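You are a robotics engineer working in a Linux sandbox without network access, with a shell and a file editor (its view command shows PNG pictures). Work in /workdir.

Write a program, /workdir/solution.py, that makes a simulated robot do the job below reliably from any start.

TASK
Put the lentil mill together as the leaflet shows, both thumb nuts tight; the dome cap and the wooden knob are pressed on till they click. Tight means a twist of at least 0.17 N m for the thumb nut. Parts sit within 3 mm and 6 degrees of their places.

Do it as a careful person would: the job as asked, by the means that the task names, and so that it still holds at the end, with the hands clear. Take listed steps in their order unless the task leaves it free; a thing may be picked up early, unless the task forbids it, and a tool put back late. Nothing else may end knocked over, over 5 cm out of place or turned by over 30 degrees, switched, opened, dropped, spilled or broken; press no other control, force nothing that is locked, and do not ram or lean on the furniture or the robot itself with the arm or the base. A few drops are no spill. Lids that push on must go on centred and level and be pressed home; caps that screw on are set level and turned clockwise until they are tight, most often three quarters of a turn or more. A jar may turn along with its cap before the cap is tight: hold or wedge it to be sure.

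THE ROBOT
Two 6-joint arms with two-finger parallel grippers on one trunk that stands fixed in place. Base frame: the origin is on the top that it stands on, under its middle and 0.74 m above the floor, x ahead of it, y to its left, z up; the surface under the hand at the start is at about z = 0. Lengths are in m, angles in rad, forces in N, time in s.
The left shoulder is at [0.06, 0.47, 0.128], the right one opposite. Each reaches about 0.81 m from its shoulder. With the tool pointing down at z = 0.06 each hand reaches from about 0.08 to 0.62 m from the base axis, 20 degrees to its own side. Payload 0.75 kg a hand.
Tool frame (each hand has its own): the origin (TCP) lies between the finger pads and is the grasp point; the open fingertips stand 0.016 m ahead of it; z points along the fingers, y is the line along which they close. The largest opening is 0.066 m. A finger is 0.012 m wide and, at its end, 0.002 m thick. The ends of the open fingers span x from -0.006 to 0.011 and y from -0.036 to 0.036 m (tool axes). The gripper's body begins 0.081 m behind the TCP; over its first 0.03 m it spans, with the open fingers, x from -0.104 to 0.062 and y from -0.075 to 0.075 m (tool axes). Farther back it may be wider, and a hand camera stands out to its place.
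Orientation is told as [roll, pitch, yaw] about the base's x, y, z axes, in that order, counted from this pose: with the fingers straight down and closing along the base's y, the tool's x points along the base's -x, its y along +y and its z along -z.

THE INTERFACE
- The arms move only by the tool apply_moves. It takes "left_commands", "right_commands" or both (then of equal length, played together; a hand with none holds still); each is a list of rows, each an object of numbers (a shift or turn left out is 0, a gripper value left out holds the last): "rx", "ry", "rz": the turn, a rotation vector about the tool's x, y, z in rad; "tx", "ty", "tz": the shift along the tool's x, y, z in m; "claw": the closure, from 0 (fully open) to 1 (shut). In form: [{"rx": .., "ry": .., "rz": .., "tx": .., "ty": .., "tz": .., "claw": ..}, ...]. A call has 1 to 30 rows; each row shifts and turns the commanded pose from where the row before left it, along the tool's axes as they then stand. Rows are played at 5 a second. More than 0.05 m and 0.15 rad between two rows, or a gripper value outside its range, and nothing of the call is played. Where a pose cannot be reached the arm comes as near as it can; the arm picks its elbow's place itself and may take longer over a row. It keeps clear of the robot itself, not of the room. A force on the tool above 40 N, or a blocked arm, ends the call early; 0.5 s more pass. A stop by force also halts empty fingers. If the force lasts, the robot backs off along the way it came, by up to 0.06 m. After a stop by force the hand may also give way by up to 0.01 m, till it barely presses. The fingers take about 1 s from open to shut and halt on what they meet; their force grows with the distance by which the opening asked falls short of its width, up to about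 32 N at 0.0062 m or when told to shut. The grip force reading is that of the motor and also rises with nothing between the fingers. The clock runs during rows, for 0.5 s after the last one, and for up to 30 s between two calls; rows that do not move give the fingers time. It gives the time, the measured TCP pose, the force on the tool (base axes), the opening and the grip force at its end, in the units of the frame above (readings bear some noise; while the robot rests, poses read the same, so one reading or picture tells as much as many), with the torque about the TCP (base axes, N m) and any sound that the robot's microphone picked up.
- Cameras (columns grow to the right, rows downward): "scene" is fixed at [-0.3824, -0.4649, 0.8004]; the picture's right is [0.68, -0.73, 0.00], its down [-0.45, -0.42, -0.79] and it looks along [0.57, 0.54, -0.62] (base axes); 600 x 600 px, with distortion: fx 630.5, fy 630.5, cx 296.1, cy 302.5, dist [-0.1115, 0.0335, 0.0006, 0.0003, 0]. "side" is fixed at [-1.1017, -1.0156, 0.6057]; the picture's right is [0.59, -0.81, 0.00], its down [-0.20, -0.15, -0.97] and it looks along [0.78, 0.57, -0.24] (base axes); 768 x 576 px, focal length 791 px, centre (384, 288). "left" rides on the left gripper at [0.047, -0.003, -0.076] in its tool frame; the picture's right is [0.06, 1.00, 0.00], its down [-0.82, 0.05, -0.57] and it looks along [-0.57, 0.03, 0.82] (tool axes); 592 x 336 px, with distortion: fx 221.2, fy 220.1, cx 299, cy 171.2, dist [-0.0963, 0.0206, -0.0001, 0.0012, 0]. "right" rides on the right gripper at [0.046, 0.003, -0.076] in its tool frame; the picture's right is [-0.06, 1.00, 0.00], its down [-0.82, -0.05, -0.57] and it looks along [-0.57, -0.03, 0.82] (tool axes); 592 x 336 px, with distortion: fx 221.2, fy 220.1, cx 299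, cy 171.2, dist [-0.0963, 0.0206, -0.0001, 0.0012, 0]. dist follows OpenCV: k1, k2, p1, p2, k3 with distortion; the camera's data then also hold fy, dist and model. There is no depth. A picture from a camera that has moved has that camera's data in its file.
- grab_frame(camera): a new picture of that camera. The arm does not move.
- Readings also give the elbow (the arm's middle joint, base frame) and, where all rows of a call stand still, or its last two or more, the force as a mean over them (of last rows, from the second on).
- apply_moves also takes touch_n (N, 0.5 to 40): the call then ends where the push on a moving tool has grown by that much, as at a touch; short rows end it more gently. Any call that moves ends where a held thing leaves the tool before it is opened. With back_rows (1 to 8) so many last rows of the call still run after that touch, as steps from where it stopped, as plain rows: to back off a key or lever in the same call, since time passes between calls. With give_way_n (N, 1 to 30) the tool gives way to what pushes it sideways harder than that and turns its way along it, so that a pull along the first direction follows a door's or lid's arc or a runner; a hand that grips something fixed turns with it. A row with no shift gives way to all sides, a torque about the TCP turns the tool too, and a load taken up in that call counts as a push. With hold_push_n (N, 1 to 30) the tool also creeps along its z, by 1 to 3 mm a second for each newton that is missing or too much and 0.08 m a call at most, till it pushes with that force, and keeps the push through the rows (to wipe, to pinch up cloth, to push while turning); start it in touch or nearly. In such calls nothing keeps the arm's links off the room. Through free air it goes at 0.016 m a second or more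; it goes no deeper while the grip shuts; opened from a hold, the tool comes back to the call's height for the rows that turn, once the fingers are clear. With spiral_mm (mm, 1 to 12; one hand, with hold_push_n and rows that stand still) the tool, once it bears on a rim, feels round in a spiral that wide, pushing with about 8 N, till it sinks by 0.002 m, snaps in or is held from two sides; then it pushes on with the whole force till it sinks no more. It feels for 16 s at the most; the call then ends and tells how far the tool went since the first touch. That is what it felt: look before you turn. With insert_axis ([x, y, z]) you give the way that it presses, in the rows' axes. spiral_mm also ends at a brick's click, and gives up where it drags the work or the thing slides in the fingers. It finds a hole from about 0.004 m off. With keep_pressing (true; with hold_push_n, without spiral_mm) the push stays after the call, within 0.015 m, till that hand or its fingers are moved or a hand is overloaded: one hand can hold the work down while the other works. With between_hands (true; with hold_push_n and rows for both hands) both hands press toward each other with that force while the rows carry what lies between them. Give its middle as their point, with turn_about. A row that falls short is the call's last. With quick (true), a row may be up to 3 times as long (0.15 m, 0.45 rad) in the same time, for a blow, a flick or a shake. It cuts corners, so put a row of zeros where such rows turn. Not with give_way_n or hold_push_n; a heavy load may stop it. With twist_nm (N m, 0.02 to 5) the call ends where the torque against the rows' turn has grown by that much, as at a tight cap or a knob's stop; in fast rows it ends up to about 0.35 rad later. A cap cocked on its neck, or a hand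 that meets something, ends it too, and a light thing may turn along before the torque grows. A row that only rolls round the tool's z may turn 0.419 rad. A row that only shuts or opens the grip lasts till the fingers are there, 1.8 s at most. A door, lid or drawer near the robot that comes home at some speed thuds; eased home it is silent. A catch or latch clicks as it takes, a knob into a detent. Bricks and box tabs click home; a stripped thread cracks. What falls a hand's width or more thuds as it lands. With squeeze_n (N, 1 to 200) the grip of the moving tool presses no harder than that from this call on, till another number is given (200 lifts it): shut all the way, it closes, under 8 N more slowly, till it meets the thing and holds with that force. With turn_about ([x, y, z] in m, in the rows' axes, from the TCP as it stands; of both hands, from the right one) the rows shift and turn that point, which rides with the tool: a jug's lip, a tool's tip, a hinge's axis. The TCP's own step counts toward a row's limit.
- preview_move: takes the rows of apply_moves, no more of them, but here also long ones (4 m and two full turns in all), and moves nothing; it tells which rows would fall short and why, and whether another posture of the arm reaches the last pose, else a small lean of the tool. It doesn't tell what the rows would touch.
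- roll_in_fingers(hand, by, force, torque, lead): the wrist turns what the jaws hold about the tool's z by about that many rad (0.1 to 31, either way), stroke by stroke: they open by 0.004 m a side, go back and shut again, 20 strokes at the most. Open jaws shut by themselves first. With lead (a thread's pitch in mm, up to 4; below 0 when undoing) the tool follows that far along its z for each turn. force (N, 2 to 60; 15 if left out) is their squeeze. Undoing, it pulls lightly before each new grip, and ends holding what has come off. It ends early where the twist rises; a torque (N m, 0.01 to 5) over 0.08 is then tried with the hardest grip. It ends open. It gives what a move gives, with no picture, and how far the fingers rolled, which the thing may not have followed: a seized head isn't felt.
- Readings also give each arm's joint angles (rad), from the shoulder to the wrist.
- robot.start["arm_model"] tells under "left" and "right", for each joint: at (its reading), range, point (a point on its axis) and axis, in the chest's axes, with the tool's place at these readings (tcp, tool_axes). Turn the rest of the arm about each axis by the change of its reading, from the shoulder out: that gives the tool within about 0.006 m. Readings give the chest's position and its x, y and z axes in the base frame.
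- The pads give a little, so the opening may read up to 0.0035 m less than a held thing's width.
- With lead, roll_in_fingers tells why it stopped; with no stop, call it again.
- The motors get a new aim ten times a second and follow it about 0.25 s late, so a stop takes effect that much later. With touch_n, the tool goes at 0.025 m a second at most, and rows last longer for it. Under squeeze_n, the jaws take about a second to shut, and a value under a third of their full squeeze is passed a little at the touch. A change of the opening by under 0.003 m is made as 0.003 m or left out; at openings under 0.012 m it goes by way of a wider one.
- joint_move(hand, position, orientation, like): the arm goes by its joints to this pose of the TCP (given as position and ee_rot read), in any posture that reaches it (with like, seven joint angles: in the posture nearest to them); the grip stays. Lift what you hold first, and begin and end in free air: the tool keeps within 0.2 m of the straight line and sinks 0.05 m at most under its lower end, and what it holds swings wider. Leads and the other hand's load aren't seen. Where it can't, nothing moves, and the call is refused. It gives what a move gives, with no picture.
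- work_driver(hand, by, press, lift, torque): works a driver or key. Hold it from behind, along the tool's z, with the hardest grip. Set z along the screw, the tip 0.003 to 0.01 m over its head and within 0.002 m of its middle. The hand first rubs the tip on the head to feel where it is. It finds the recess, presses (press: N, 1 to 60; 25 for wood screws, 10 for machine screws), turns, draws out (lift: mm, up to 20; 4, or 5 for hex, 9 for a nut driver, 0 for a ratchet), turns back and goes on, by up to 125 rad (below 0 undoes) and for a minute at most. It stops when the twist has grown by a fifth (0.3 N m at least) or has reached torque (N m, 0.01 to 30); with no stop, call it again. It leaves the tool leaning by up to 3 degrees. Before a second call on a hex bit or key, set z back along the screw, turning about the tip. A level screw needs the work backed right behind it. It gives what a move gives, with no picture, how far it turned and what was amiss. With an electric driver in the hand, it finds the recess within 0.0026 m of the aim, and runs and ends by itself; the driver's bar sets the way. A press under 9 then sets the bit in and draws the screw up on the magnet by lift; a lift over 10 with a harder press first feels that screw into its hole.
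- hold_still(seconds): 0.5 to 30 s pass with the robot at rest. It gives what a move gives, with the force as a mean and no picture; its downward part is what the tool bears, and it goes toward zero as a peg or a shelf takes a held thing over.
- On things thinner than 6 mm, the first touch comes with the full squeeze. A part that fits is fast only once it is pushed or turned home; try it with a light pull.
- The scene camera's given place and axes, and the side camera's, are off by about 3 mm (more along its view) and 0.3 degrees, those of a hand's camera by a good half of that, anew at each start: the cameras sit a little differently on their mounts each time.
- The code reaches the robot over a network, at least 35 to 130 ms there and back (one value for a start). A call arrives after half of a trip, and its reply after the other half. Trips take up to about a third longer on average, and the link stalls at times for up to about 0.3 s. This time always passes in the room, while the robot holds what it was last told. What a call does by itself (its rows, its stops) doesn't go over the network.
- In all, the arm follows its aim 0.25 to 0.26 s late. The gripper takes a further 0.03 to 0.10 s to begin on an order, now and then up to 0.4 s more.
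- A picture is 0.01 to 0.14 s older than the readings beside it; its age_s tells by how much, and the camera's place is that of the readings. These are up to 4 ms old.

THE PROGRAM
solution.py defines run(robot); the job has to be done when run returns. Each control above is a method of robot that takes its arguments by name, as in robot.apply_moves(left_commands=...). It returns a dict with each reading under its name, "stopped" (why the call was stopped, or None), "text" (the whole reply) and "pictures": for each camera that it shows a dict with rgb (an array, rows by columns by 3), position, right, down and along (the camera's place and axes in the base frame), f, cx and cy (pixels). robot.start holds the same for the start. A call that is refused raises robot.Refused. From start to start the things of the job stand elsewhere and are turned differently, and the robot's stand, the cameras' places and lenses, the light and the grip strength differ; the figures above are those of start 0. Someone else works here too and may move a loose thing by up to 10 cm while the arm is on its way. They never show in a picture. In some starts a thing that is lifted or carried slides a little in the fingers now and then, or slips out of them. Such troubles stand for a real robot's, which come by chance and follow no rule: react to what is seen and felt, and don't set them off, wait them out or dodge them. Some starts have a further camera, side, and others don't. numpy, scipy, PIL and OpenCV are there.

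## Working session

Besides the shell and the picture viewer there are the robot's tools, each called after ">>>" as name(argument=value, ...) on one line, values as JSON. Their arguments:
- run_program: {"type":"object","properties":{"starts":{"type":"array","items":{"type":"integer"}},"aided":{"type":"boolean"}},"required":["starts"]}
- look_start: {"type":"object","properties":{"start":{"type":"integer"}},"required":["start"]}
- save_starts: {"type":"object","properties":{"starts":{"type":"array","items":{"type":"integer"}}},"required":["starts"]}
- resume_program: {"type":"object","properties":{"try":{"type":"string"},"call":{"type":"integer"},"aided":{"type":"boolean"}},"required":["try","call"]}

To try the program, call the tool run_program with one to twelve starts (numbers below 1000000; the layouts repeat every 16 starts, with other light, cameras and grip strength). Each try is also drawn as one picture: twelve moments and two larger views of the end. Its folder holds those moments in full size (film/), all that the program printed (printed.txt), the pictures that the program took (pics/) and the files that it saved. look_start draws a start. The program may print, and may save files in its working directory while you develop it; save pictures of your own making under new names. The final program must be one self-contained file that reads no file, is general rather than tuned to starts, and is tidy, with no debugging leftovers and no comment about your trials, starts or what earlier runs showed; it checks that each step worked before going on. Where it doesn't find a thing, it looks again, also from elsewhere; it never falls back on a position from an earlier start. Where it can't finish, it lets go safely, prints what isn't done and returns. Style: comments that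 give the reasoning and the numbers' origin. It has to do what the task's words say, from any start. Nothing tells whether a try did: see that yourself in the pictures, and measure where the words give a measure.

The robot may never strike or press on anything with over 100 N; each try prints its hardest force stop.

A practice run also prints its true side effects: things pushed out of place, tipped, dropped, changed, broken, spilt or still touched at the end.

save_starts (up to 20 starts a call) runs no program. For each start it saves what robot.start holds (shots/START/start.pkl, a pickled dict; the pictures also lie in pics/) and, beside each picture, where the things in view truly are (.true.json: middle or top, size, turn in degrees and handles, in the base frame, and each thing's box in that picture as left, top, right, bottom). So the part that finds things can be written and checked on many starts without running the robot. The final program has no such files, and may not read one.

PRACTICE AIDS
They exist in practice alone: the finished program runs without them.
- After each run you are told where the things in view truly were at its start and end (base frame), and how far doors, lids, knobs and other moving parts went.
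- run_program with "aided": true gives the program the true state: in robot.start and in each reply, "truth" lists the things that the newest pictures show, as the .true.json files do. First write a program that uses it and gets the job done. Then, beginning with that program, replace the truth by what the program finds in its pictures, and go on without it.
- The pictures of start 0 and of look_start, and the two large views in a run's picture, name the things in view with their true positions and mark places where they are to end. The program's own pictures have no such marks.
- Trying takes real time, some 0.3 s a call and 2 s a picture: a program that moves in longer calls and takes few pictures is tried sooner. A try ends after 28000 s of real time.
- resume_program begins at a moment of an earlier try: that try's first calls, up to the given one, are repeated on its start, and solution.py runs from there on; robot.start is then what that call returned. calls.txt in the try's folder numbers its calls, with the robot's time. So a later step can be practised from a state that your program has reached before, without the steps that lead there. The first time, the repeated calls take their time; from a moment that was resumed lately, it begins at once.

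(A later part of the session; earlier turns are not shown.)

```bash
cd /workdir && cat src/h_find.py
```

```text
# ----------------------------------------------------------------------------
# Finding the mill, the leaflet and the parts
# ----------------------------------------------------------------------------

# Views of the mill (yaw, pitch, distance, roll) that bend each joint of an arm in different ways.
MILL_VIEWS = {'left': ((-0.8, 0, 0.24), (0.4, 0, 0.2), (-0.4, -0.5, 0.24), (-1.0, -0.3, 0.24), (-2.2, -0.1, 0.2),
                       (-2.9, 0, 0.18), (-1.4, 0, 0.2, 0.3), (-0.3, 0, 0.2, -0.3), (-1.0, 0.2, 0.18), (-0.6, 0, 0.17)),
              'right': ((1.1, -0.5, 0.27), (1.9, -0.5, 0.27, -0.3), (0.3, -0.4, 0.27, 0.4), (1.1, -0.7, 0.3),
                        (2.6, 0, 0.26, -0.5), (1.2, -0.25, 0.27), (0, -0.5, 0.35))}
SURVEY_HEIGHT = 0.15   # the fingertips then pass 20 mm over the spindle, the tallest part


class Survey(Bench):

    def screens(self, shot, *sought):
        """What may hide the things sought (parts, or MILL) in a shot, with poses in the camera's frame."""
        things = [(part.kind.model, part.place) for part in self.those('perched', 'fitted') if part not in sought]
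        things += [(arm.held.kind.model, arm.pose @ arm.grip) for arm in self.arms if arm.held not in (None, *sought)]
        things += [] if MILL in sought else [(MILL, self.rig.mill)]
        return [(model, inverse(shot.pose) @ place) for model, place in things]

    def room_shots(self):
        """Pictures of the whole table: from the fixed cameras, then from each hand."""
        for camera in ('scene', 'side'):
            if camera in self.robot.start['pictures']:
                yield Shot(self.robot.grab_frame(camera=camera)['pictures'][camera])
        for arm in self.arms:
            inward = -np.sign(arm.chain.shoulder[1])
            arm.anchor(arm.need(frame((0.3, -0.2 * inward, 0.3), hand_axes(0.9 * inward))))
            yield arm.look()
            arm.anchor(arm.home)

    def find_furniture(self):
        """The mill and the leaflet: both stand ahead of the robot and face it, more or less."""
        mill = leaflet = None
        for shot in self.room_shots():
            keep(shot, 'room')  # DEV
            flat = belief(shot, (1, 1, 0.001), (0.001, 0.001, 0.2))
            if mill is None:
                guesses = [frame(at, yaw=yaw) for at in lattice((0.25, 0.45), (-0.1, 0.3), 0, 0.05)
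                           for yaw in (-0.15, 0, 0.15)]
                sight = seek(shot, MILL, guesses, flat, 22, (), 8, WIDE)
                log('room mill', sight and (sight.score, sight.count, sight.place[:3, 3] * 1e3))  # DEV
                mill = upright(sight.place, 0.0) if sight and sight.score > 0.45 and sight.count > 200 else None
            if leaflet is None:
                guesses = [frame(at, yaw=yaw) for at in lattice((0.42, 0.62), (-0.15, 0.35), 0, 0.05)
                           for yaw in np.linspace(-0.25, 0.25, 11)]
                sight = seek(shot, LEAFLET, guesses, flat, 22, (), 10, WIDE)
                log('room leaflet', sight and (sight.score, sight.count, sight.place[:3, 3] * 1e3))  # DEV
                leaflet = upright(sight.place, 0.0) if sight and sight.score > 0.5 and sight.count > 100 else None
            if mill is not None and leaflet is not None:
                break
        if mill is None:
            raise Trouble('the mill is not to be seen')
        self.rig.mill_guess, self.leaflet = mill, leaflet

    def sight_mill(self, shot, reach=15):
        if sum(side == shot.side for side, *_ in self.rig.sights) < 2:
            # An arm's first sights may be off by 6 degrees and 30 mm: try other rolls and distances, too.
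            pose = inverse(shot.pose) @ self.rig.mill
            guesses = [shot.pose @ nudge(pose, np.r_[pose[:3, 3] * farther, 0, 0, roll])
                       for roll in np.linspace(-0.12, 0.12, 5) for farther in (-0.05, 0, 0.05)]
            reach = 45
        else:
            guesses = [self.rig.mill]
        sight = seek(shot, MILL, guesses, belief(shot, 0.02, 0.06), reach, self.screens(shot, MILL), 4, WIDE)
        log_sight('mill', None, sight, shot, sight and gap(sight.place, self.rig.mill) * 1e3)  # DEV
        if sight and sight.score > 0.45 and sight.count > 200:
            self.rig.learn(sight)
            self.rig.place(shot)

    def look_from(self, arm, tool):
        """A shot with the hand at tool, or None if the way there is barred: there are other places to look from."""
        try:
            self.make_way(arm)
            self.travel(arm, tool, FULL_OPENING)
        except (Trouble, self.robot.Refused) as trouble:
            log('   no look', str(trouble))  # DEV
            print('A view is left out: %s' % trouble)
            return None
        return arm.look()

    def view(self, arm, target, yaw, pitch, distance, roll=0.0):
        """Looks at target from distance or a little farther, with the hand so turned; None if it can't get there."""
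        R, mount = hand_axes(yaw, pitch, roll), self.rig.mounts[arm.side]
        for farther in (0, 0.025, 0.05):
            # The line of sight passes between the fingertips.
            tool = frame(target - R @ (unit((-0.27, 0, 0.96)) * (distance + farther) + mount[:3, 3]), R)
            high = tool[2, 3] > self.unseen_height() + 0.03
            if high and self.strain(arm, tool, FULL_OPENING, self.clutter(), 0.0) < 2.5:
                return self.look_from(arm, tool)
        return None

    def calibrate(self, arm):
        shots = []
        for view in MILL_VIEWS[arm.side]:
            shot = self.view(arm, self.rig.mill[:3, 3] + DECK * MM * UP, *view)
            if shot is not None:
                self.sight_mill(shot)
                shots.append(shot)
        if sum(side == arm.side for side, *_ in self.rig.sights) < 3:
            raise Trouble('the %s hand does not make out the mill' % arm.side)
        return shots

    def refine_leaflet(self, shots):
        """From afar the leaflet's distance is unsure by 20 mm; the hands' shots show it from close by."""
        sights = [seek(shot, LEAFLET, [self.leaflet], belief(shot, (0.02, 0.01, 0.001), (0.002, 0.002, 0.03)), 16,
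                       self.screens(shot), 1, WIDE) for shot in shots]
        steps = [gap(sight.place, self.leaflet) for sight in sights if sight and sight.score > 0.55 and sight.count > 50]
        log('leaflet', len(steps), np.array(steps).reshape(-1, 6)[:, 0] * 1e3)  # DEV
        if len(steps) > 2:
            self.leaflet = upright(nudge(self.leaflet, np.median(steps, axis=0)), 0.0)

    def table(self):
        """Cells of the table where a part may lie."""
        cells = lattice((0.02, 0.58), self.rig.mill[1, 3] + np.array([-0.38, 0.46]), 0.01, 0.02)
        fixed = [MILL_CLOUD @ self.rig.mill[:3, :3].T + self.rig.mill[:3, 3], POST[POST[:, 2] < 0.05]]
        keep = cKDTree(np.vstack(fixed)[:, :2]).query(cells[:, :2])[0] > 0.012
        for arm in self.arms:
            keep &= np.hypot(*(cells - arm.chain.shoulder).T[:2]) > 0.12
        if self.leaflet is not None:
            x, y, _ = apply(inverse(self.leaflet), cells).T
            keep &= (x < -0.01) | (np.abs(y) > LEAFLET_SIZE[1] * MM + 0.01)
        return cells[keep]

    def sharpness(self, shot, camera, points):
        """Pixels per mm with which the camera of shot shows points of the table from the pose camera."""
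        seen = apply(inverse(camera), points)
        distance = np.linalg.norm(seen, axis=1)
        back = inverse(self.rig.mill)
        clear = ~MILL_BOX.hides(apply(back, points), apply(back, camera[:3, 3]))
        pixels = shot.project(seen)
        for margin in ((12, 12), (-12, 12), (0, -12)):
            clear &= shot.shows(pixels + margin)
        return shot.focal[0] * MM / distance * np.sqrt((camera[2, 3] - points[:, 2]) / distance) * clear

    def outlooks(self, cells):
        """The poses from which a hand can look down on the table, and how sharply each shows each cell."""
        poses = []
        for arm in self.arms:
            for at in lattice((0.08, 0.5), (-0.36, 0.6), SURVEY_HEIGHT, 0.06):
                for yaw in np.arange(8) * np.pi / 4:
                    tool = frame(at, hand_axes(yaw))
                    q = arm.rough(tool)
                    if q is not None and abs(q[5]) < 2.6:
                        poses.append((arm, tool, q, self.sharpness(arm.blank, tool @ self.rig.mount(arm.side), cells)))
        return poses

    def tour(self, weights_of, shots=()):
        """Yields shots of the table, each from where it shows most of what has not been seen well.

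        weights_of tells for cells how likely the things sought lie there.
        """
        cells = self.table()
        weights, poses, last = weights_of(cells), self.outlooks(cells), self.left

        def worth(sharpness):
            """The chance that a part is made out: none at 0.5 px per mm, most often at 0.9."""
            return np.interp(sharpness, (0.5, 0.9), (0, 0.85))

        for shot in shots:
            weights = weights * (1 - worth(self.sharpness(shot, shot.pose, cells)))
        while poses:
            clutter = self.clutter()
            gains = [weights @ worth(sharp) / (1 + 0.1 * np.abs(q - arm.q).max() + 0.4 * (arm is not last))
                     for arm, _, q, sharp in poses]
            for index in np.argsort(gains)[::-1]:
                arm, tool, q, sharp = poses[index]
                if self.strain(arm, tool, FULL_OPENING, clutter, 0.0) < 0.5:
                    break
            else:
                return
            del poses[index]
            shot = self.look_from(arm, tool)
            if shot is not None:
                weights, last = weights * (1 - worth(sharp)), arm
                log('   tour', arm.side, tool[:2, 3] * 1e3, gains[index], weights.sum())  # DEV
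                yield shot


def rings(z, *radii):
    shape = Lathe([(radius, z) for radius in radii], pitch=1)
    return shape.points, shape.tangents


def level_edges(kind, z, middle):
    """The edges of a part at height z, about the point middle on its x axis."""
    points, tangents = kind.model.edges(9 * UP)
    level = (np.abs(points[:, 2] - z * MM) < 0.2 * MM) & (np.hypot(*tangents.T[:2]) > 0.9)
    return points[level] - (middle * MM, 0, 0), tangents[level]


def half_turn(count):
    return np.arange(count) * np.pi / count


def standing(kind, yaws=(0.0,), middle=0.0, height=0.0):
    return [frame(height * MM * UP, yaw=yaw) @ frame((-middle * MM, 0, 0)) for yaw in yaws]


# The outline by which a part shows from above, the yaws at which to try it, and the poses that it may stand for.
Sign = namedtuple('Sign', 'kind outline yaws poses')
SIGNS = [Sign(DRAWER, level_edges(DRAWER, 31.8, 41), half_turn(36), standing(DRAWER, ALONG, 41)),
         Sign(CRANK, level_edges(CRANK, 11.5, 32), half_turn(36), standing(CRANK, ALONG, 32)),
         Sign(SPINDLE, rings(BLOCK_TOP, 27), [0], standing(SPINDLE, half_turn(4) / 2, height=BLOCK_TOP)),
         Sign(CONE, rings(20, 10.2, 5.6), [0], standing(CONE, half_turn(6) / 2)),
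         Sign(RING, rings(19.9, 23.9, 18.9), [0], standing(RING, half_turn(12))),
         Sign(HOPPER, rings(36, 36.1, 33.9, 9.6, 5.4), [0], standing(HOPPER, half_turn(36))),
         Sign(NUT, rings(15, 11.7, 3.1), [0], standing(NUT)),
         Sign(COLLAR, rings(9.8, 10.55, 5.15), [0], standing(COLLAR)),
         Sign(CAP, rings(7, 8.5), [0], standing(CAP)),
         Sign(KNOB, rings(21, 13.4), [0], standing(KNOB))]
LARGE = (DRAWER, SPINDLE, RING, HOPPER, CRANK)   # their details may pass for the small round parts


def fallen_sign(kind, rest):
    """The sign of a part that lies at rest: all that shows of it from straight above."""
    eye = apply(inverse(rest), 9 * UP)
    points, tangents = kind.model.edges(eye)
    flat = tangents @ rest[:3, :3].T * (1, 1, 0)
    keep = (np.linalg.norm(flat, axis=1) > 0.5) & ~kind.model.hides(points, eye)
    outline = apply(rest, points[keep]), unit(flat[keep])
    if abs(rest[2, 2]) > 0.99:
        return Sign(kind, outline, [0], [frame(yaw=yaw) @ rest for yaw in half_turn(12 if kind.fold else 1)])
    return Sign(kind, outline, 2 * half_turn(72 if kind in (SPINDLE, CRANK) else 18),
                [frame(yaw=yaw) @ rest for yaw in (0, np.pi)])


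FALLEN_SIGNS = [fallen_sign(sign.kind, rest) for sign in SIGNS for rest in sign.kind.rests[1:]]
FALLEN_SIGNS.append(Sign(SPINDLE, rings(22, 8), [0], standing(SPINDLE, half_turn(4) / 2, height=12)))   # on its journal


def in_block(kind, place):
    return kind is SPINDLE and stands(place) and kind.foot(place) > 0.0025


class Lead:
    """A place where a part of some kind may lie. Each shot that shows it votes with a sight's score."""

    def __init__(self, kind, place, sign=None, spot=None, peak=0.0):
        self.kind, self.place, self.sign, self.spot, self.peak = kind, place, sign, spot, peak
        self.votes, self.inspected = {}, False

    @property
    def weight(self):
        return sum(weight for weight, _ in self.votes.values())

    @property
    def score(self):
        return sum(weight * score for weight, score in self.votes.values()) / (self.weight + 1e-9)


class Finder(Survey):

    def put(self, part, place):
        part.place, part.state = place, 'loose'
        if in_block(part.kind, place):
            self.block = place

    def sight_on_table(self, shot, kind, guesses, spread, reach):
        """Fits a part that lies on the table, within reach px of one of guesses."""
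        model = SPINDLE_IN_BLOCK if in_block(kind, guesses[0]) else kind.model
        # How a fallen part lies is known only roughly, and the height of its origin changes with that.
        tilt, height = (0.004, 0.0012) if abs(guesses[0][2, 2]) > 0.99 else (0.04, 0.0015)
        return seek(shot.by_tint() if kind is CAP else shot, model, guesses,
                    belief(shot, (spread, spread, height), (tilt, tilt, 0.2)), reach, self.screens(shot), min(4, len(guesses)))

    def blockers(self):
        """Clouds of the things that hide the table."""
        clouds = [np.vstack([apply(self.rig.mill, MILL_CLOUD)] + [p.cloud for p in self.those('perched', 'fitted')]), POST]
        clouds += [arm.chain.shoulder * (1, 1, 0) + lattice((-0.1, 0.1), (-0.1, 0.1), (0, 0.07), 0.2) for arm in self.arms]
        if self.leaflet is not None:
            clouds.append(apply(self.leaflet, np.vstack([LEAFLET_CLOUD, LEAFLET_CLOUD * (1, 1, 0)])))
        return clouds

    def collect(self, shot, leads, parts):
        """Adds a lead for each outline that stands out in a shot."""
        y = self.rig.mill[1, 3]
        area = (0.0, y - 0.43), (0.64, y + WALL_Y)
        views = [TopView(picture, area, self.blockers()) for picture in (shot, shot.by_tint())]
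        # Wood grain scores up to 0.3 on a long outline, and 0.44 on a small ring.
        tries = [(sign, views[sign.kind is CAP], 0.32 if sign.kind in (DRAWER, CRANK) else 0.42) for sign in SIGNS
                 if any(part.kind is sign.kind for part in parts)]
        for kind in {part.kind for part in parts if part.tumbled and part not in self.known}:
            # A fallen part's outline changes with the line of sight: it only stands out with the other parts blanked.
            view = TopView(shot.by_tint() if kind is CAP else shot, area, self.blockers() + [p.cloud for p in self.known])
            tries += [(sign, view, 0.2) for sign in FALLEN_SIGNS if sign.kind is kind]
        for sign, view, least in tries:
            for peak, *spot, yaw in view.peaks(*sign.outline, sign.yaws, 3):
                spot = np.r_[spot, 0]
                rivals = [lead.peak for lead in leads if lead.sign is sign and np.linalg.norm(lead.spot - spot) < 0.006]
                if peak > max([least] + rivals):
                    guesses = [frame(spot, yaw=yaw) @ pose for pose in sign.poses]
                    sight = self.sight_on_table(shot, sign.kind, guesses, 0.004, 4)
                    if sight and sight.score > 0.3:
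                        leads.append(Lead(sign.kind, sign.kind.grounded(sight.place, guesses[0]), sign, spot, peak))

    def rate(self, lead, shots):
        """Lets the shots vote, each by its sharpness there and by the share of the part that it shows."""
        middle = apply(lead.place, lead.kind.cloud).mean(0, keepdims=True) * (1, 1, 0.5)
        for shot in shots:
            if shot not in lead.votes:
                sharp = self.sharpness(shot, shot.pose, middle)[0]
                sight = sharp > 0.55 and self.sight_on_table(shot, lead.kind, [lead.place], 0.004, 3)
                lead.votes[shot] = ((sharp - 0.5) * sight.share, sight.score) if sight else (0.0, 0.0)
                if sight and sight.score > 0.4 and lead.votes[shot] == max(lead.votes.values()):
                    lead.place = lead.kind.grounded(sight.place, lead.place)

    def choose(self, leads, parts):
        """Gives each of parts the best lead of its kind that lies clear of better ones; returns those leads."""
        chosen, taken = [], [np.ones((1, 2))]
        if self.block is not None and self.part(SPINDLE) not in parts:
            taken.append(apply(self.block, np.vstack([BLOCK_CLOUD, 0.5 * BLOCK_CLOUD]))[:, :2])
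        for part in parts:
            part.state = 'missing'
        for lead in sorted(leads, key=lambda lead: -lead.score - 0.3 * (lead.kind in LARGE)):
            part = next((part for part in parts if part.kind is lead.kind and part.state == 'missing'), None)
            if part and lead.score > (0.4 if lead.kind in LARGE or lead.inspected else 0.33):
                cloud = apply(lead.place, lead.kind.cloud)
                if cKDTree(np.vstack(taken)).query(np.vstack([cloud, cloud.mean(0)])[:, :2])[0].min() > 0.002:
                    self.put(part, lead.place)
                    chosen.append(lead)
                    taken.append(cloud[:, :2])
                    if in_block(lead.kind, lead.place):
                        taken.append(apply(self.block, BLOCK_CLOUD)[:, :2])
        return chosen

    def close_look(self, target):
        """A shot of target from near, by whichever hand and heading can get there, or None."""
        for pitch in (0.0, -0.4):
            for arm in sorted(self.arms, key=lambda arm: np.linalg.norm(arm.chain.shoulder - target)):
                x, y, _ = target - arm.chain.shoulder
                for yaw in np.arctan2(y, x) + np.array([0, 0.8, -0.8, 1.6, -1.6, 2.4, -2.4]):
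                    shot = self.view(arm, target, yaw, pitch, 0.15)
                    if shot is not None:
                        return shot
        return None

    def search(self, shots):
        """Finds the missing parts, most likely near where they last were; also notes others that have moved."""
        parts, shots = self.those('missing', 'loose'), list(shots)
        lasts = [part.place[:2, 3] for part in self.those('missing') if part.place is not None]
        self.known = self.those('loose')
        leads = [Lead(part.kind, part.place) for part in self.known]
        for lead in leads:
            lead.votes[None] = (0.4, 0.7)   # as from one good shot
        for shot in shots:
            self.collect(shot, leads, parts)

        def weights_of(cells):
            nearness = [np.exp(-(np.linalg.norm(cells[:, :2] - last, axis=1) / 0.09) ** 2) for last in lasts]
            return sum(nearness, np.full(len(cells), 0.01))

        tour = self.tour(weights_of, tuple(shots))
        for _ in range(30):
            for lead in leads:
                self.rate(lead, shots)
            chosen = self.choose(leads, parts)
            doubts = [lead for lead in chosen if (lead.score < 0.5 or lead.weight < 0.3) and not lead.inspected]
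            log('   search', len(shots), [p.kind.name for p in self.those('missing')], [(d.kind.name, round(d.score, 2), round(d.weight, 2)) for d in doubts])  # DEV
            if len(chosen) < len(parts):
                shot = next(tour, None)
            elif doubts:
                doubts[0].inspected = True
                shot = self.close_look(apply(doubts[0].place, doubts[0].kind.cloud).mean(0))
            else:
                log_found(chosen, shots)  # DEV
                return
            if shot is not None:
                keep(shot, 'tour')  # DEV
                shots.append(shot)
                self.collect(shot, leads, parts)
        if self.those('missing'):
            raise Trouble('the %s is not to be found' % self.those('missing')[0].kind.name)
```

```bash
cd /workdir && cat src/i_hand.py
```

```text
# ----------------------------------------------------------------------------
# Taking a part, and putting it down
# ----------------------------------------------------------------------------

# A way to carry a part: the hand takes it by hold with the tool at grip (part's frame) and brings it to place.
Plan = namedtuple('Plan', 'strain arm hold grip place')
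NO_PLAN = Plan(np.inf, None, None, None, None)


def easiest(*plans):
    return min(plans, key=lambda plan: plan.strain)


def headroom(kind, place, grip):
    """How far above its grip the hand waits: the fingertips 15 mm over the part."""
    return kind.top(place) - apply(place @ grip, FINGER_TIP)[:, 2].min() + 0.015


def headings(kind, up, count=12):
    """Poses all round in which a part rests at the origin with its direction up pointing up."""
    axis = np.cross(up, UP)
    R = turn(unit(axis + (0, 1e-9, 0)) * np.arctan2(np.linalg.norm(axis), up[2]))
    return [frame(yaw=yaw) @ kind.resting(R) for yaw in 2 * half_turn(count)]


def next_ups(kind, up):
    """The directions to turn up next, for a fallen part that has up pointing up: the hand can tip it by 95 degrees."""
    if up[2] > -0.15:
        return [UP]
    if kind is CRANK:
        # On its back, the fingers can't get at its pin; set down askew, it rolls onto its side.
        return [unit((up[0], side, -0.87)) for side in (-0.5, 0.5)]
    return [side for side in (turn((0, 0, t))[0] for t in 2 * half_turn(12)) if side @ up > -0.1]


class Planner:
    """Weighs the ways to take one part, with everything else where it is now, and remembers what it has weighed."""

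    def __init__(self, bench, part, more=()):
        self.bench, self.part, self.kind = bench, part, part.kind
        self.clutter, self.known = bench.clutter(part, more), {}

    def recall(self, weigh, arm, place, grip):
        key = weigh, arm, grip.hold, np.round(place @ grip.tool + 1e-7, 4).tobytes()
            self.known[key] = weigh(arm, place, grip)

    def on_table(self, arm, place, grip):
        # Across the drawer the jaws have only 5 mm to spare, which can't be helped.
        points = np.vstack([self.clutter, apply(place, self.kind.cloud)]) if grip.hold.width < 0.05 else self.clutter
        return self.bench.strain(arm, place @ grip.tool, grip.hold.jaws, points, headroom(self.kind, place, grip.tool))

    def on_mill(self, arm, place, grip):
        if self.kind is DRAWER:
            return max(self.bench.strain(arm, place @ frame((x, 0, 0)) @ grip.tool, FULL_OPENING, self.clutter, 0.04)
                       for x in (-0.095, -0.041))
        return self.bench.strain(arm, place @ grip.tool, grip.hold.width + 0.008, self.clutter,
                                 WAYS_IN[self.kind][0] * MM + 0.015)

    def carry(self, arm, start, grips, ends, weigh_end, onward=None, best=NO_PLAN):
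        """The easiest plan from start to one of ends, or best; onward gives the strain of what follows an end."""
        for grip in grips:
            if best.strain < grip.strain + 0.2:
                break
            first = grip.strain + self.recall(self.on_table, arm, start, grip)
            for end in ends if first < best.strain else ():
                strain = first + self.recall(weigh_end, arm, end, grip)
                if strain < best.strain:
                    best = easiest(best, Plan(strain + (onward(end) if onward else 0), arm, grip.hold, grip.tool, end))
        return best

    def to_seat(self, start, turns=None):
        """The left hand fits every part: the mill stands within its easy reach, but not within the right one's."""
        if not stands(start):
            return NO_PLAN
        seat = self.bench.rig.mill @ self.part.seat
        ends = [seat @ frame(yaw=t) for t in (self.kind.turns() if turns is None else turns)]
        if 'grips' not in self.known:
            self.known['grips'] = grips_for(self.kind, self.kind.holds[:1])
        return self.carry(self.bench.left, start, self.known['grips'], ends, self.on_mill)

    def to_table(self, start, ups, spots, onward=None):
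        """The easiest plan to bring the part to one of spots, the first ones rather, with one of ups pointing up."""
        ways = [(grips_for(self.kind, self.kind.holds, start[2, :3], up), headings(self.kind, up)) for up in ups]
        best = NO_PLAN
        for number, spot in enumerate(spots):
            if best.strain < 1 + 0.3 * number:
                break
            for grips, poses in ways:
                for arm in self.bench.arms:
                    best = self.carry(arm, start, grips, [frame(spot) @ pose for pose in poses], self.on_table, onward, best)
        return best

    def onward(self, place):
        """The strain of the move that would follow from place."""
        alike = place[:3, 3] if stands(place) and not self.kind.fold else place
        key = np.round(alike, 3).tobytes()
            self.known[key] = (self.to_seat(place) if stands(place) else self.to_table(
                place, next_ups(self.kind, place[2, :3]), [place[:3, 3] * (1, 1, 0)])).strain

    def shift(self):
        """The easiest plan to set the part where it can be taken on from; a fallen one is tipped if that can be done."""
        start, spots = self.part.place, self.bench.spots(self.part)
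        plan = NO_PLAN if stands(start) else self.to_table(start, next_ups(self.kind, start[2, :3]), spots[:8])
        return plan if plan.strain < 4 else easiest(plan, self.to_table(start, [start[2, :3]], spots, self.onward))


class Handling(Finder):
    """Picking up and setting down, each checked by eye and by the fingers' opening."""

    def lane(self):
        """The table that the drawer and the fingers on its sides pass over."""
        return apply(self.rig.mill, lattice((-0.175, -0.062), (-0.042, 0.042), 0.0, 0.006))

    def spots(self, part):
        """Free places on the table, those nearest to the middle between the arms first."""
        keep_lane = part.kind is not DRAWER and self.part(DRAWER).state != 'fitted'
        clutter = self.clutter(part, [self.lane()] if keep_lane else [])
        tree = cKDTree(clutter[clutter[:, 2] < 0.13, :2])
        places = lattice((0.14, 0.46), (-0.12, 0.42), 0.0, 0.02)
        radius = np.hypot(*apply(part.kind.resting(part.place[:3, :3]), part.kind.cloud).T[:2]).max()
        spare = tree.query(places[:, :2])[0] - radius
        cost = np.linalg.norm(places - (0.22, 0.04, 0), axis=1) - 2 * np.minimum(spare, 0.05)
        spots = []
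        for index in np.argsort(cost):
            if spare[index] > 0.012 and all(np.linalg.norm(places[index] - spot) > 0.035 for spot in spots):
                spots.append(places[index])
        return spots[:25]

    def sight_loose(self, shot, part, reach):
        """Where a part on the table is, within reach px of where it was thought to be; None if it isn't there."""
        kind = part.kind
        turns = half_turn(8) / 2 if kind.fold == 4 else half_turn(12) if kind is RING else (0,)
        guesses = [part.place @ frame(yaw=t) for t in turns]
        if kind.fold in (1, 2) or not stands(part.place):
            guesses += [nudge(part.place, np.r_[0, 0, 0, 0, 0, t]) for t in (-0.15, 0.15)]
        sight = self.sight_on_table(shot, kind, guesses, 0.02, reach)
        log_sight('loose', part, sight, shot)  # DEV
        if not sight or sight.score < 0.36:
            return None
        return part.alike(upright(sight.place) if stands(part.place) else sight.place)

    def sight_held(self, shot, arm, first=False):
        """Corrects the held part's pose in the hand."""
        mount, model, others = self.rig.mount(arm.side), arm.held.kind.model, self.screens(shot, arm.held)
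        spread = ((0.0012, 0.0006, 0.001), (0.005, 0.005, 0.1)) if first else ((0.001, 0.0005, 0.0005), (0.005, 0.008, 0.03))
        sight = Sight(shot, model, inverse(mount) @ arm.grip, belief(shot, *spread, mount[:3, :3]), others=others)
        # It may also have slid down in the fingers, or turned between them. Such a looser fit
        # scores up to 0.11 better by chance alone, and 0.3 or more when the part has moved.
        pads = frame((0.002, 0, 0.009))
        guesses = [shot.tool @ frame((0, 0, slide)) @ pads @ frame(R=turn((0, t, 0))) @ inverse(pads) @ arm.grip
                   for slide in (-0.004, 0, 0.004, 0.008) for t in (0, -0.12, 0.12, -0.24, 0.24)]
        slid = seek(shot, model, guesses, belief(shot, (0.003, 0.0005, 0.003), (0.005, 0.1, 0.03), mount[:3, :3]),
                    5, others, 5)
        if slid and slid.score > sight.score + 0.13:
            log('   SLID', sight.score)  # DEV
            sight = slid
        log_sight('held', arm.held, sight, shot, gap(mount @ sight.pose, arm.grip) * 1e3)  # DEV
        if sight.score > 0.3:
            arm.grip = mount @ sight.pose

    def grasp(self, arm, part, place, hold, grip):
        """From just above a part at place, brings the tool to grip (part's frame) and closes the fingers."""
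        arm.arrive(place @ grip, 0.005 * UP)
        arm.fingers(0.0)
        log('   opening', arm.opening * 1e3, hold.width * 1e3, arm.reply[arm.side + '_finger_force'])  # DEV
        if not hold.fits(arm.opening):
            part.lose()
            arm.fingers(hold.jaws)
            raise Trouble('the fingers did not close on the %s' % part.kind.name)
        # The fingers have centred it; it still stands where it did, which tells its height and its lean.
        shot = arm.look()
        arm.held, arm.hold, arm.grip, part.state = part, hold, inverse(shot.tool) @ place, 'held'
        arm.grip[:3, 3] -= (0, apply(arm.grip, hold.point)[1], 0)
        self.sight_held(shot, arm, first=True)

    def take(self, part, plan):
        """Picks up a loose part. Returns False, with the part's place corrected, if it lies otherwise than planned."""
        arm, planned, rise = plan.arm, part.place, headroom(part.kind, part.place, plan.grip)
        self.make_way(arm)
        self.travel(arm, lifted(planned @ plan.grip, rise), plan.hold.jaws)
        for reach in (24, 8):
            place = self.sight_loose(arm.look(), part, reach)
            if place is None:
                part.state = 'missing'
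                raise Trouble('the %s is not where it was' % part.kind.name)
            self.put(part, part.kind.grounded(place, planned))
            if np.hypot(*gap(place, planned)[:2]) > 0.012 or abs(gap(place, planned)[5]) > 0.15:
                return False
            over = lifted(place @ plan.grip, rise)
            if np.hypot(*gap(over, arm.pose)[:2]) < 0.004 and abs(gap(over, arm.pose)[5]) < 0.05:
                break
            arm.glide(over, rest=2)
        self.grasp(arm, part, place, plan.hold, plan.grip)
        arm.glide(lifted(arm.pose, 0.03), rest=0)
        return True

    def let_go(self, arm, state, play=0.008):
        """Opens the fingers a little and draws the hand straight up."""
        part = arm.held
        part.place = arm.pose @ arm.grip
        arm.relax()
        arm.fingers(min(FULL_OPENING, arm.hold.width + play))
        arm.held, part.state = None, state
        self.rise_clear(arm)

    def set_down(self, arm, place):
        """Stands the held part on the table."""
        part = arm.held
        self.travel(arm, lifted(place, 0.025) @ inverse(arm.grip))
        self.sight_held(arm.look(), arm)
        arm.glide(lifted(place, -0.002) @ inverse(arm.grip), speed=0.03)
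        log('   set down', gap(place, arm.pose @ arm.grip) * 1e3)  # DEV
        self.let_go(arm, 'loose', play=0.012)
        part.place = part.kind.grounded(part.place, place)
        if part.tumbled:
            part.lose()   # it may have rolled, or fallen over again

    def put_aside(self, arm):
        """Sets the held part down wherever there is room, the same way up as it was taken."""
        part, grip = arm.held, Grip(0, arm.hold, inverse(arm.grip))
        planner, poses = Planner(self, part), headings(part.kind, UP if stands(part.place) else part.place[2, :3])
        places = [frame(spot) @ pose for spot in self.spots(part) for pose in poses]
        self.set_down(arm, min(places, key=lambda place: planner.on_table(arm, place, grip)))
```

```bash
cd /workdir && cat src/j_job.py
```

```text
# ----------------------------------------------------------------------------
# Fitting a part
# ----------------------------------------------------------------------------

# The point of a part that meets its counterpart first (mm above its origin).
MOUTHS = {SPINDLE: -12, HOPPER: 26.2}
NUT_PITCH, NUT_TURNS = 0.001, 6   # from the thread's start to the seat
HOME_GAP = 0.0025   # a part that has come as near as this to its seat drops onto it when let go
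TIGHT = 0.17   # N m
WRIST_END = 2.95   # rad; its range ends at 3.14


def clicked(sounds):
    return any(word in sounds for word in ('snap', 'click'))


class Fitting(Handling):
    """Bringing each part to its seat."""

    def take_aim(self, arm):
        """Looks at the held part and the mill together; gives the part's place."""
        shot, seat = arm.look(), arm.held.seat
        self.sight_held(shot, arm)
        mill = Sight(shot, MILL, inverse(shot.pose) @ self.rig.mill, belief(shot, 0.0005, 0.002),
                     others=self.screens(shot, MILL))
        log_sight('aim', arm.held, mill, shot, gap(mill.place, self.rig.mill) * 1e3)  # DEV
        base = mill.place if mill.score > 0.35 else self.rig.mill
        if arm.held.kind is not KNOB:
            return base @ seat
        pin = apply(self.sight_crank(shot, base), PIN_TOP)
        return frame(pin - WAYS_IN[KNOB][0] * MM * UP, (base @ seat)[:3, :3])

    def sight_crank(self, shot, mill):
        """The crank turns freely, and the spindle has a millimetre of play: it is where the picture shows it."""
        crank = self.part(CRANK)
        guesses = [mill @ crank.seat @ frame(yaw=t) @ CRANK_SAG for t in np.linspace(-0.3, 0.3, 13)]
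        sight = seek(shot, CAPPED_CRANK, guesses, belief(shot, (0.001, 0.001, 0.0007), (0.01, 0.01, 0.1)), 3,
                     self.screens(shot, crank, self.part(CAP)), 3)
        log_sight('crank', crank, sight, shot, sight and gap(sight.place, guesses[6]) * 1e3)  # DEV
        if not sight or sight.score < 0.35:
            raise Trouble('the crank is not made out')
        crank.place = sight.place
        return sight.place

    def height(self, arm, place):
        """How far the held part is above its place."""
        return (arm.pose @ arm.grip)[2, 3] - place[2, 3]

    def wiggle(self, arm, place, below, twist):
        """Feels for the way in till the held part has sunk to below; a keyed part is also tried turned by twist."""
        for attempt, turned in enumerate((0, twist, -twist)):
            level = self.height(arm, place)
            if level < below:
                return True
            if attempt:
                over = lifted(place, level + 0.002) @ frame(yaw=turned) @ inverse(arm.grip)
                arm.glide(lifted(arm.pose, 0.002), speed=0.02)
                arm.glide(over, speed=0.02)
                arm.dip(self.height(arm, place) - level + 0.002)
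            if self.height(arm, place) > below:
                arm.feel(6, 4 + attempt)
            log('   wiggle', attempt, gap(arm.pose @ arm.grip, place) * 1e3, arm.force)  # DEV
        return self.height(arm, place) < below

    def lower(self, arm):
        """Brings the held part over its seat and into its first close fit; gives its place."""
        kind = arm.held.kind
        over, gates = WAYS_IN[kind]
        self.travel(arm, lifted(self.rig.mill @ arm.held.seat, over * MM + 0.012) @ inverse(arm.grip))
        place = self.take_aim(arm)
        # The last look and the fine setting are made in free air, just over the first thing it could touch.
        free = {CONE: 86, HOPPER: 39.8, COLLAR: 30, CRANK: 19.7}.get(kind, gates[0]) * MM + 0.003
        arm.glide(lifted(place, free) @ inverse(arm.grip), rest=2)
        place = self.take_aim(arm)
        mouth = apply(arm.grip, (0, 0, MOUTHS.get(kind, 0) * MM))
        arm.poise(lifted(place, gates[0] * MM) @ inverse(arm.grip), mouth, free - gates[0] * MM, 0.7 * MM)
        log('   over', gap(arm.pose @ arm.grip, place) * 1e3)  # DEV
        arm.dip(self.height(arm, place) - gates[0] * MM + 0.005)
        log('   dipped', gap(arm.pose @ arm.grip, place) * 1e3, arm.force, sound(arm))  # DEV
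        return place

    def release(self, arm, place, state='fitted'):
        part = arm.held
        self.let_go(arm, state)
        part.place = place
        log_after(self, arm, part)  # DEV

    def sink(self, arm, place, level):
        arm.glide(lifted(place, level) @ inverse(arm.grip), speed=0.025,
                  start=lifted(place, self.height(arm, place)) @ inverse(arm.grip))
        log('   sunk', level * 1e3, gap(arm.pose @ arm.grip, place) * 1e3, arm.force, sound(arm))  # DEV

    def slide_down(self, arm, place):
        """Takes a part that only rests on its seat through its close fits."""
        kind = arm.held.kind
        twist = {CONE: 0.08, HOPPER: 0.02, CRANK: 0.06, RING: 0.05}.get(kind, 0.0)
        for number, gate in enumerate(np.array(WAYS_IN[kind][1]) * MM):
            if number and self.height(arm, place) > gate - 0.002:
                self.sink(arm, place, gate - 0.005)
            if not self.wiggle(arm, place, gate - 0.002, twist):
                if number:
                    # It is threaded on and can't fall off; let go, it levels itself and may slide on.
                    self.release(arm, lifted(place, gate), 'perched')
                raise Trouble('the %s does not go on' % kind.name)
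        self.sink(arm, place, -0.003)
        self.sight_held(arm.look(), arm)
        level = self.height(arm, place)
        if level > HOME_GAP:
            self.release(arm, lifted(place, level), 'perched')
            raise Trouble('the %s does not go all the way down' % kind.name)
        self.release(arm, place)

    # ---- the drawer

    def slide_in(self, arm):
        """The drawer's back end is set on the plinth's ledge and slid in as far as the fingers can follow."""
        part = arm.held
        self.travel(arm, self.drawer_pose(arm, self.rig.mill @ part.seat, (-0.095, 0, 0.02)))
        place = self.take_aim(arm)
        arm.glide(self.drawer_pose(arm, place, (-0.0915, 0, 0.007)), speed=0.03, rest=2)
        place = self.take_aim(arm)
        arm.poise(self.drawer_pose(arm, place, (-0.0915, 0, 0.001)), apply(arm.grip, (0.087, 0, 0)), 0.006, 1.0 * MM)
        arm.dip(arm.pose[2, 3] - self.drawer_pose(arm, place, (-0.0915, 0, 0.0005))[2, 3])
        log('   on ledge', gap(arm.pose @ arm.grip, place) * 1e3, arm.force)  # DEV
        reached = self.feed(arm, place, -0.041, 0.0035)
        if reached < -0.055:
            arm.glide(self.drawer_pose(arm, place, (-0.1, 0, 0.002)), speed=0.03)
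            raise Trouble('the drawer does not go in')
        self.let_go(arm, 'perched', play=0.01)
        part.place = place @ frame((reached, 0, 0))

    def push_drawer(self, part):
        """Takes the half-open drawer by its knob and slides it home."""
        arm, place = self.left, self.rig.mill @ part.seat
        grip = frame((-0.021, 0, 0.028), HAND_DOWN) @ frame((-DRAWER_KNOB.ahead, 0, 0))
        self.make_way(arm)
        self.travel(arm, lifted(part.place @ grip, 0.035), DRAWER_KNOB.jaws)
        shot = arm.look()
        guesses = [part.place] + [place @ frame((x, 0, 0)) for x in np.arange(-0.08, 0.001, 0.01)]
        sight = seek(shot, DRAWER.model, guesses, belief(shot, (0.005, 0.001, 0.001), 0.01), 6, self.screens(shot, part), 3)
        log_sight('loose', part, sight, shot)  # DEV
        if not sight or sight.score < 0.3:
            part.lose()
            raise Trouble('the drawer is not in its opening')
        part.place = place @ frame(((inverse(place) @ sight.place)[0, 3], 0, 0))
        arm.glide(lifted(part.place @ grip, 0.03), rest=0)
        self.grasp(arm, part, part.place, DRAWER_KNOB, grip)
        try:
            self.feed(arm, place, 0.0, 0.0015)
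            self.sight_held(arm.look(), arm)
        finally:
            out = (inverse(place) @ arm.pose @ arm.grip)[0, 3]
            arm.relax()
            arm.fingers(0.027)
            arm.held, part.state, part.place = None, 'perched', place @ frame((out, 0, 0))
            arm.glide(nudge(arm.pose, np.r_[-0.008 * place[:3, 0] + 0.07 * UP, 0, 0, 0]))
        log('   home', out * 1e3)  # DEV
        if out < -0.0022:
            raise Trouble('the drawer does not go home')
        part.state, part.place = 'fitted', place

    def drawer_pose(self, arm, place, offset):
        """The tool's pose for the drawer at offset from its place.

        The opening is only 2 mm higher than the drawer. So it goes in with its back end 3 mm low, which
        then surely lies on the ledge (it turns in the fingers as need be), and is levelled once inside.
        """
        pivot = frame(DRAWER.hold.point)
        pitch = np.interp(offset[0], (-0.08, -0.055), (0.045, 0.005))
        return place @ frame(offset) @ pivot @ frame(R=turn((0, pitch, 0))) @ inverse(arm.grip @ pivot)

    def feed(self, arm, place, end, tolerance):
        """Slides the held drawer on toward end, step by step, steering it along; gives how far it came.

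        Its front is kept 1.2 mm high: else its back end would rise against the spindle's bearing.
        """
        track = np.array([0, 0, 0.0012])
        steer, sideways = track.copy(), [0.0018, -0.0018, 0.0032, -0.0032, 0.0]

        def where():
            return apply(inverse(place) @ arm.pose @ arm.grip, DRAWER.hold.point) - DRAWER.hold.point

        def slide(x):
            arm.glide(self.drawer_pose(arm, place, steer + (x, 0, 0)), speed=0.025,
                      start=self.drawer_pose(arm, place, steer + (where()[0], 0, 0)))

        while True:
            before = where()[0]
            last = end - before < 0.016
            slide(end + (0.007 if end == 0 else 0.003) if last else before + 0.013)
            at = where()
            log('   fed', at * 1e3, steer * 1e3, arm.force)  # DEV
            stuck = last or at[0] - before < 0.005
            if stuck and (at[0] > end - tolerance or not sideways):
                return at[0]
            steer[1:] += 0.6 * (track - at)[1:]
            if stuck:
                slide(at[0] - 0.006)
                # At the opening it has met one of the sides; farther in, the bearing.
                change = sideways.pop(0) - track[1]
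                change = np.array([0, change, 0] if at[0] < -0.08 else [0, 0, 0.0007])
                track, steer = track + change, steer + change
            steer = steer.clip(track - 0.003, track + 0.003)

    # ---- the thumb nuts

    def regrip(self, arm, place, level):
        """Lets go of the nut, turns the hand back above it, and grips it again on the stud's axis.

        Gives the twist that the empty wrist's own friction reads as.
        """
        arm.fingers(NUT_ON_STUD.width + 0.006)
        arm.dip(-0.011, 0.03)
        arm.anchor()
        arm.roll(-WRIST_END * arm.chain.senses[5])
        friction = -arm.twist
        tool = lifted(frame(place[:3, 3]) @ grip_pose(NUT_ON_STUD, yaw_of(arm.pose @ frame(R=HAND_DOWN)), 0.0), level)
        arm.poise(tool, (0, 0, 0.012), 0.011, 1.2 * MM)
        arm.dip(arm.pose[2, 3] - tool[2, 3], 0.03)
        log('   regrip', friction, arm.miss(tool, (0, 0, 0.012)) * 1e3, gap(tool, arm.pose)[3:] * 1e3)  # DEV
        arm.fingers(0.0)
        if not NUT_ON_STUD.fits(arm.opening):
            raise Trouble('the nut is not in the fingers')
        arm.grip = inverse(arm.pose) @ lifted(place, level)
        return friction

    def tighten(self, arm, friction):
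        """Turns on in small steps till the nut takes well over TIGHT; gives the most that it took."""
        twists = [0.0]
        for _ in range(18):
            arm.roll(arm.aim_q[5] + 0.04 * arm.chain.senses[5], twist_nm=1.0)
            twists.append(arm.twist - friction)
            # Readings scatter by 0.03 N m, so two in a row count. The pads slip at about 0.35 N m.
            if np.mean(twists[-2:]) > 0.28 or arm.reply['stopped']:
                break
        log('   tighten', friction, ' '.join('%.2f' % t for t in twists), brief(arm))  # DEV
        return np.convolve(twists, (0.5, 0.5)).max()

    def screw_on(self, arm, place):
        """Turns the nut down in strokes of the wrist, and tightens it."""
        if not self.wiggle(arm, place, 0.009, 0.0):
            raise Trouble('the nut does not go onto its stud')
        part, clockwise, frictions = arm.held, arm.chain.senses[5], []
        turns = NUT_TURNS - np.clip(part.place[2, 3] - place[2, 3] - 0.0015, 0, None) / NUT_PITCH if part.on_stud else 0.0
        part.on_stud = True
        try:
            if abs(arm.grip[0, 3]) > 0.002 or turns > 0:
                frictions.append(self.regrip(arm, place, (NUT_TURNS - max(0.0, turns)) * NUT_PITCH))
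            for _ in range(14):
                # Quick as far as the thread is sure to run free, then slowly, so that the stop comes gently.
                start, free = arm.q[5] * clockwise, (NUT_TURNS - 0.3 - turns) * 2 * np.pi
                for end, step in ((min(WRIST_END, start + free), 0.4), (WRIST_END, 0.12)):
                    if end > arm.q[5] * clockwise + 0.05 and not arm.reply['stopped']:
                        arm.roll(end * clockwise, step, twist_nm=0.08)
                turns += (arm.q[5] * clockwise - start) / (2 * np.pi)
                stopped = arm.reply['stopped']
                log('   rolled', turns, arm.twist, arm.force, arm.opening * 1e3, brief(arm))  # DEV
                frictions.append(self.regrip(arm, place, max(0.0, NUT_TURNS - turns) * NUT_PITCH))
                if stopped and self.tighten(arm, np.median(frictions)) > TIGHT + 0.06 and NUT_ON_STUD.fits(arm.opening):
                    break
            else:
                raise Trouble('the nut does not get tight')
        finally:
            self.release(arm, place, 'perched')
        part.state = 'fitted'

    # ---- the cap and the knob

    def press_on(self, arm, place):
        """The cap slides on freely, and clicks under a push of some 10 N."""
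        for push in (8, 14, 20, 26):
            arm.feel(push, 4)
            log('   pressed', push, gap(arm.pose @ arm.grip, place) * 1e3, arm.force, arm.heard)  # DEV
            if clicked(arm.heard):
                return self.release(arm, place)
        raise Trouble('the cap does not click')

    def set_knob(self, arm, place):
        """Only slides the knob onto its pin: pushed from above, the crank would prise the cap off."""
        self.sink(arm, place, 0.0015)
        log_knob(self, arm, place)  # DEV
        # On top of the pin, it bends the crank down but stays 4 mm or more too high.
        if self.height(arm, place) > 0.004:
            raise Trouble('the knob does not go onto its pin')
        self.release(arm, place, 'perched')

    def pinch_knob(self, knob):
        """The right hand, held level, presses the knob home: one finger on it, one under the crank."""
        arm = self.right
        self.make_way(arm)
        stack = KNOB_HEIGHT + 0.0115   # from the crank's underside to the knob's top
        middle = (KNOB_HEIGHT - stack / 2) * UP
        ahead = unit((knob.place[:3, 3] - arm.chain.shoulder) * (1, 1, 0))
        R = np.array([np.cross(UP, ahead), UP, ahead]).T

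        def tool(back, up=0.0):
            return frame(knob.place[:3, 3] + middle - R @ (0.002, -up, 0.007 + back), R)

        def aim_from(back):
            """Sights the knob, and gives the shift that would turn the crank to its place."""
            arm.glide(tool(back), speed=0.08, rest=2)
            shot = arm.look()
            self.sight_mill(shot)
            sight = seek(shot, KNOB.model, [knob.place], belief(shot, (0.004, 0.001, 0.003), 0.02), 10,
                         self.screens(shot, knob))
            log_sight('loose', knob, sight, shot, sight and gap(sight.place, knob.place) * 1e3)  # DEV
            if not sight or sight.score < 0.33:
                knob.lose()
                raise Trouble('the knob is not on the crank')
            knob.place = upright(sight.place)
            return self.rig.mill[:3, 0] * (knob.seat - inverse(self.rig.mill) @ knob.place)[0, 3]

        high = arm.need(tool(0.06, 0.11))
        ready, home = self.cruising(arm, high), False
        self.travel(arm, ready, 0.056)
        arm.anchor(high)
        try:
            aim_from(0.055)
            for _ in range(4):
                swing = aim_from(0.025)
                if home and np.linalg.norm(swing) < 0.003:
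                    knob.state = 'fitted'
                    return
                arm.arrive(tool(0.0), -0.006 * ahead)
                arm.fingers(0.0)
                log('   pinched', arm.opening * 1e3, swing * 1e3, arm.heard)  # DEV
                # Short of its click the knob stands 1.5 mm higher; the pads give by 1 mm.
                home = clicked(self.left.heard + arm.heard) and abs(arm.opening - stack + 0.001) < 0.002
                if np.linalg.norm(swing) > 0.002:
                    arm.glide(nudge(arm.pose, np.r_[swing, 0, 0, 0]), speed=0.01)
                    knob.place = nudge(knob.place, np.r_[swing, 0, 0, 0])
                arm.relax()
                arm.fingers(0.056)
            raise Trouble('the knob does not click')
        finally:
            arm.glide(tool(0.055), width=0.056)
            arm.glide(tool(0.06, 0.11), speed=0.08)
            arm.anchor(ready)
```

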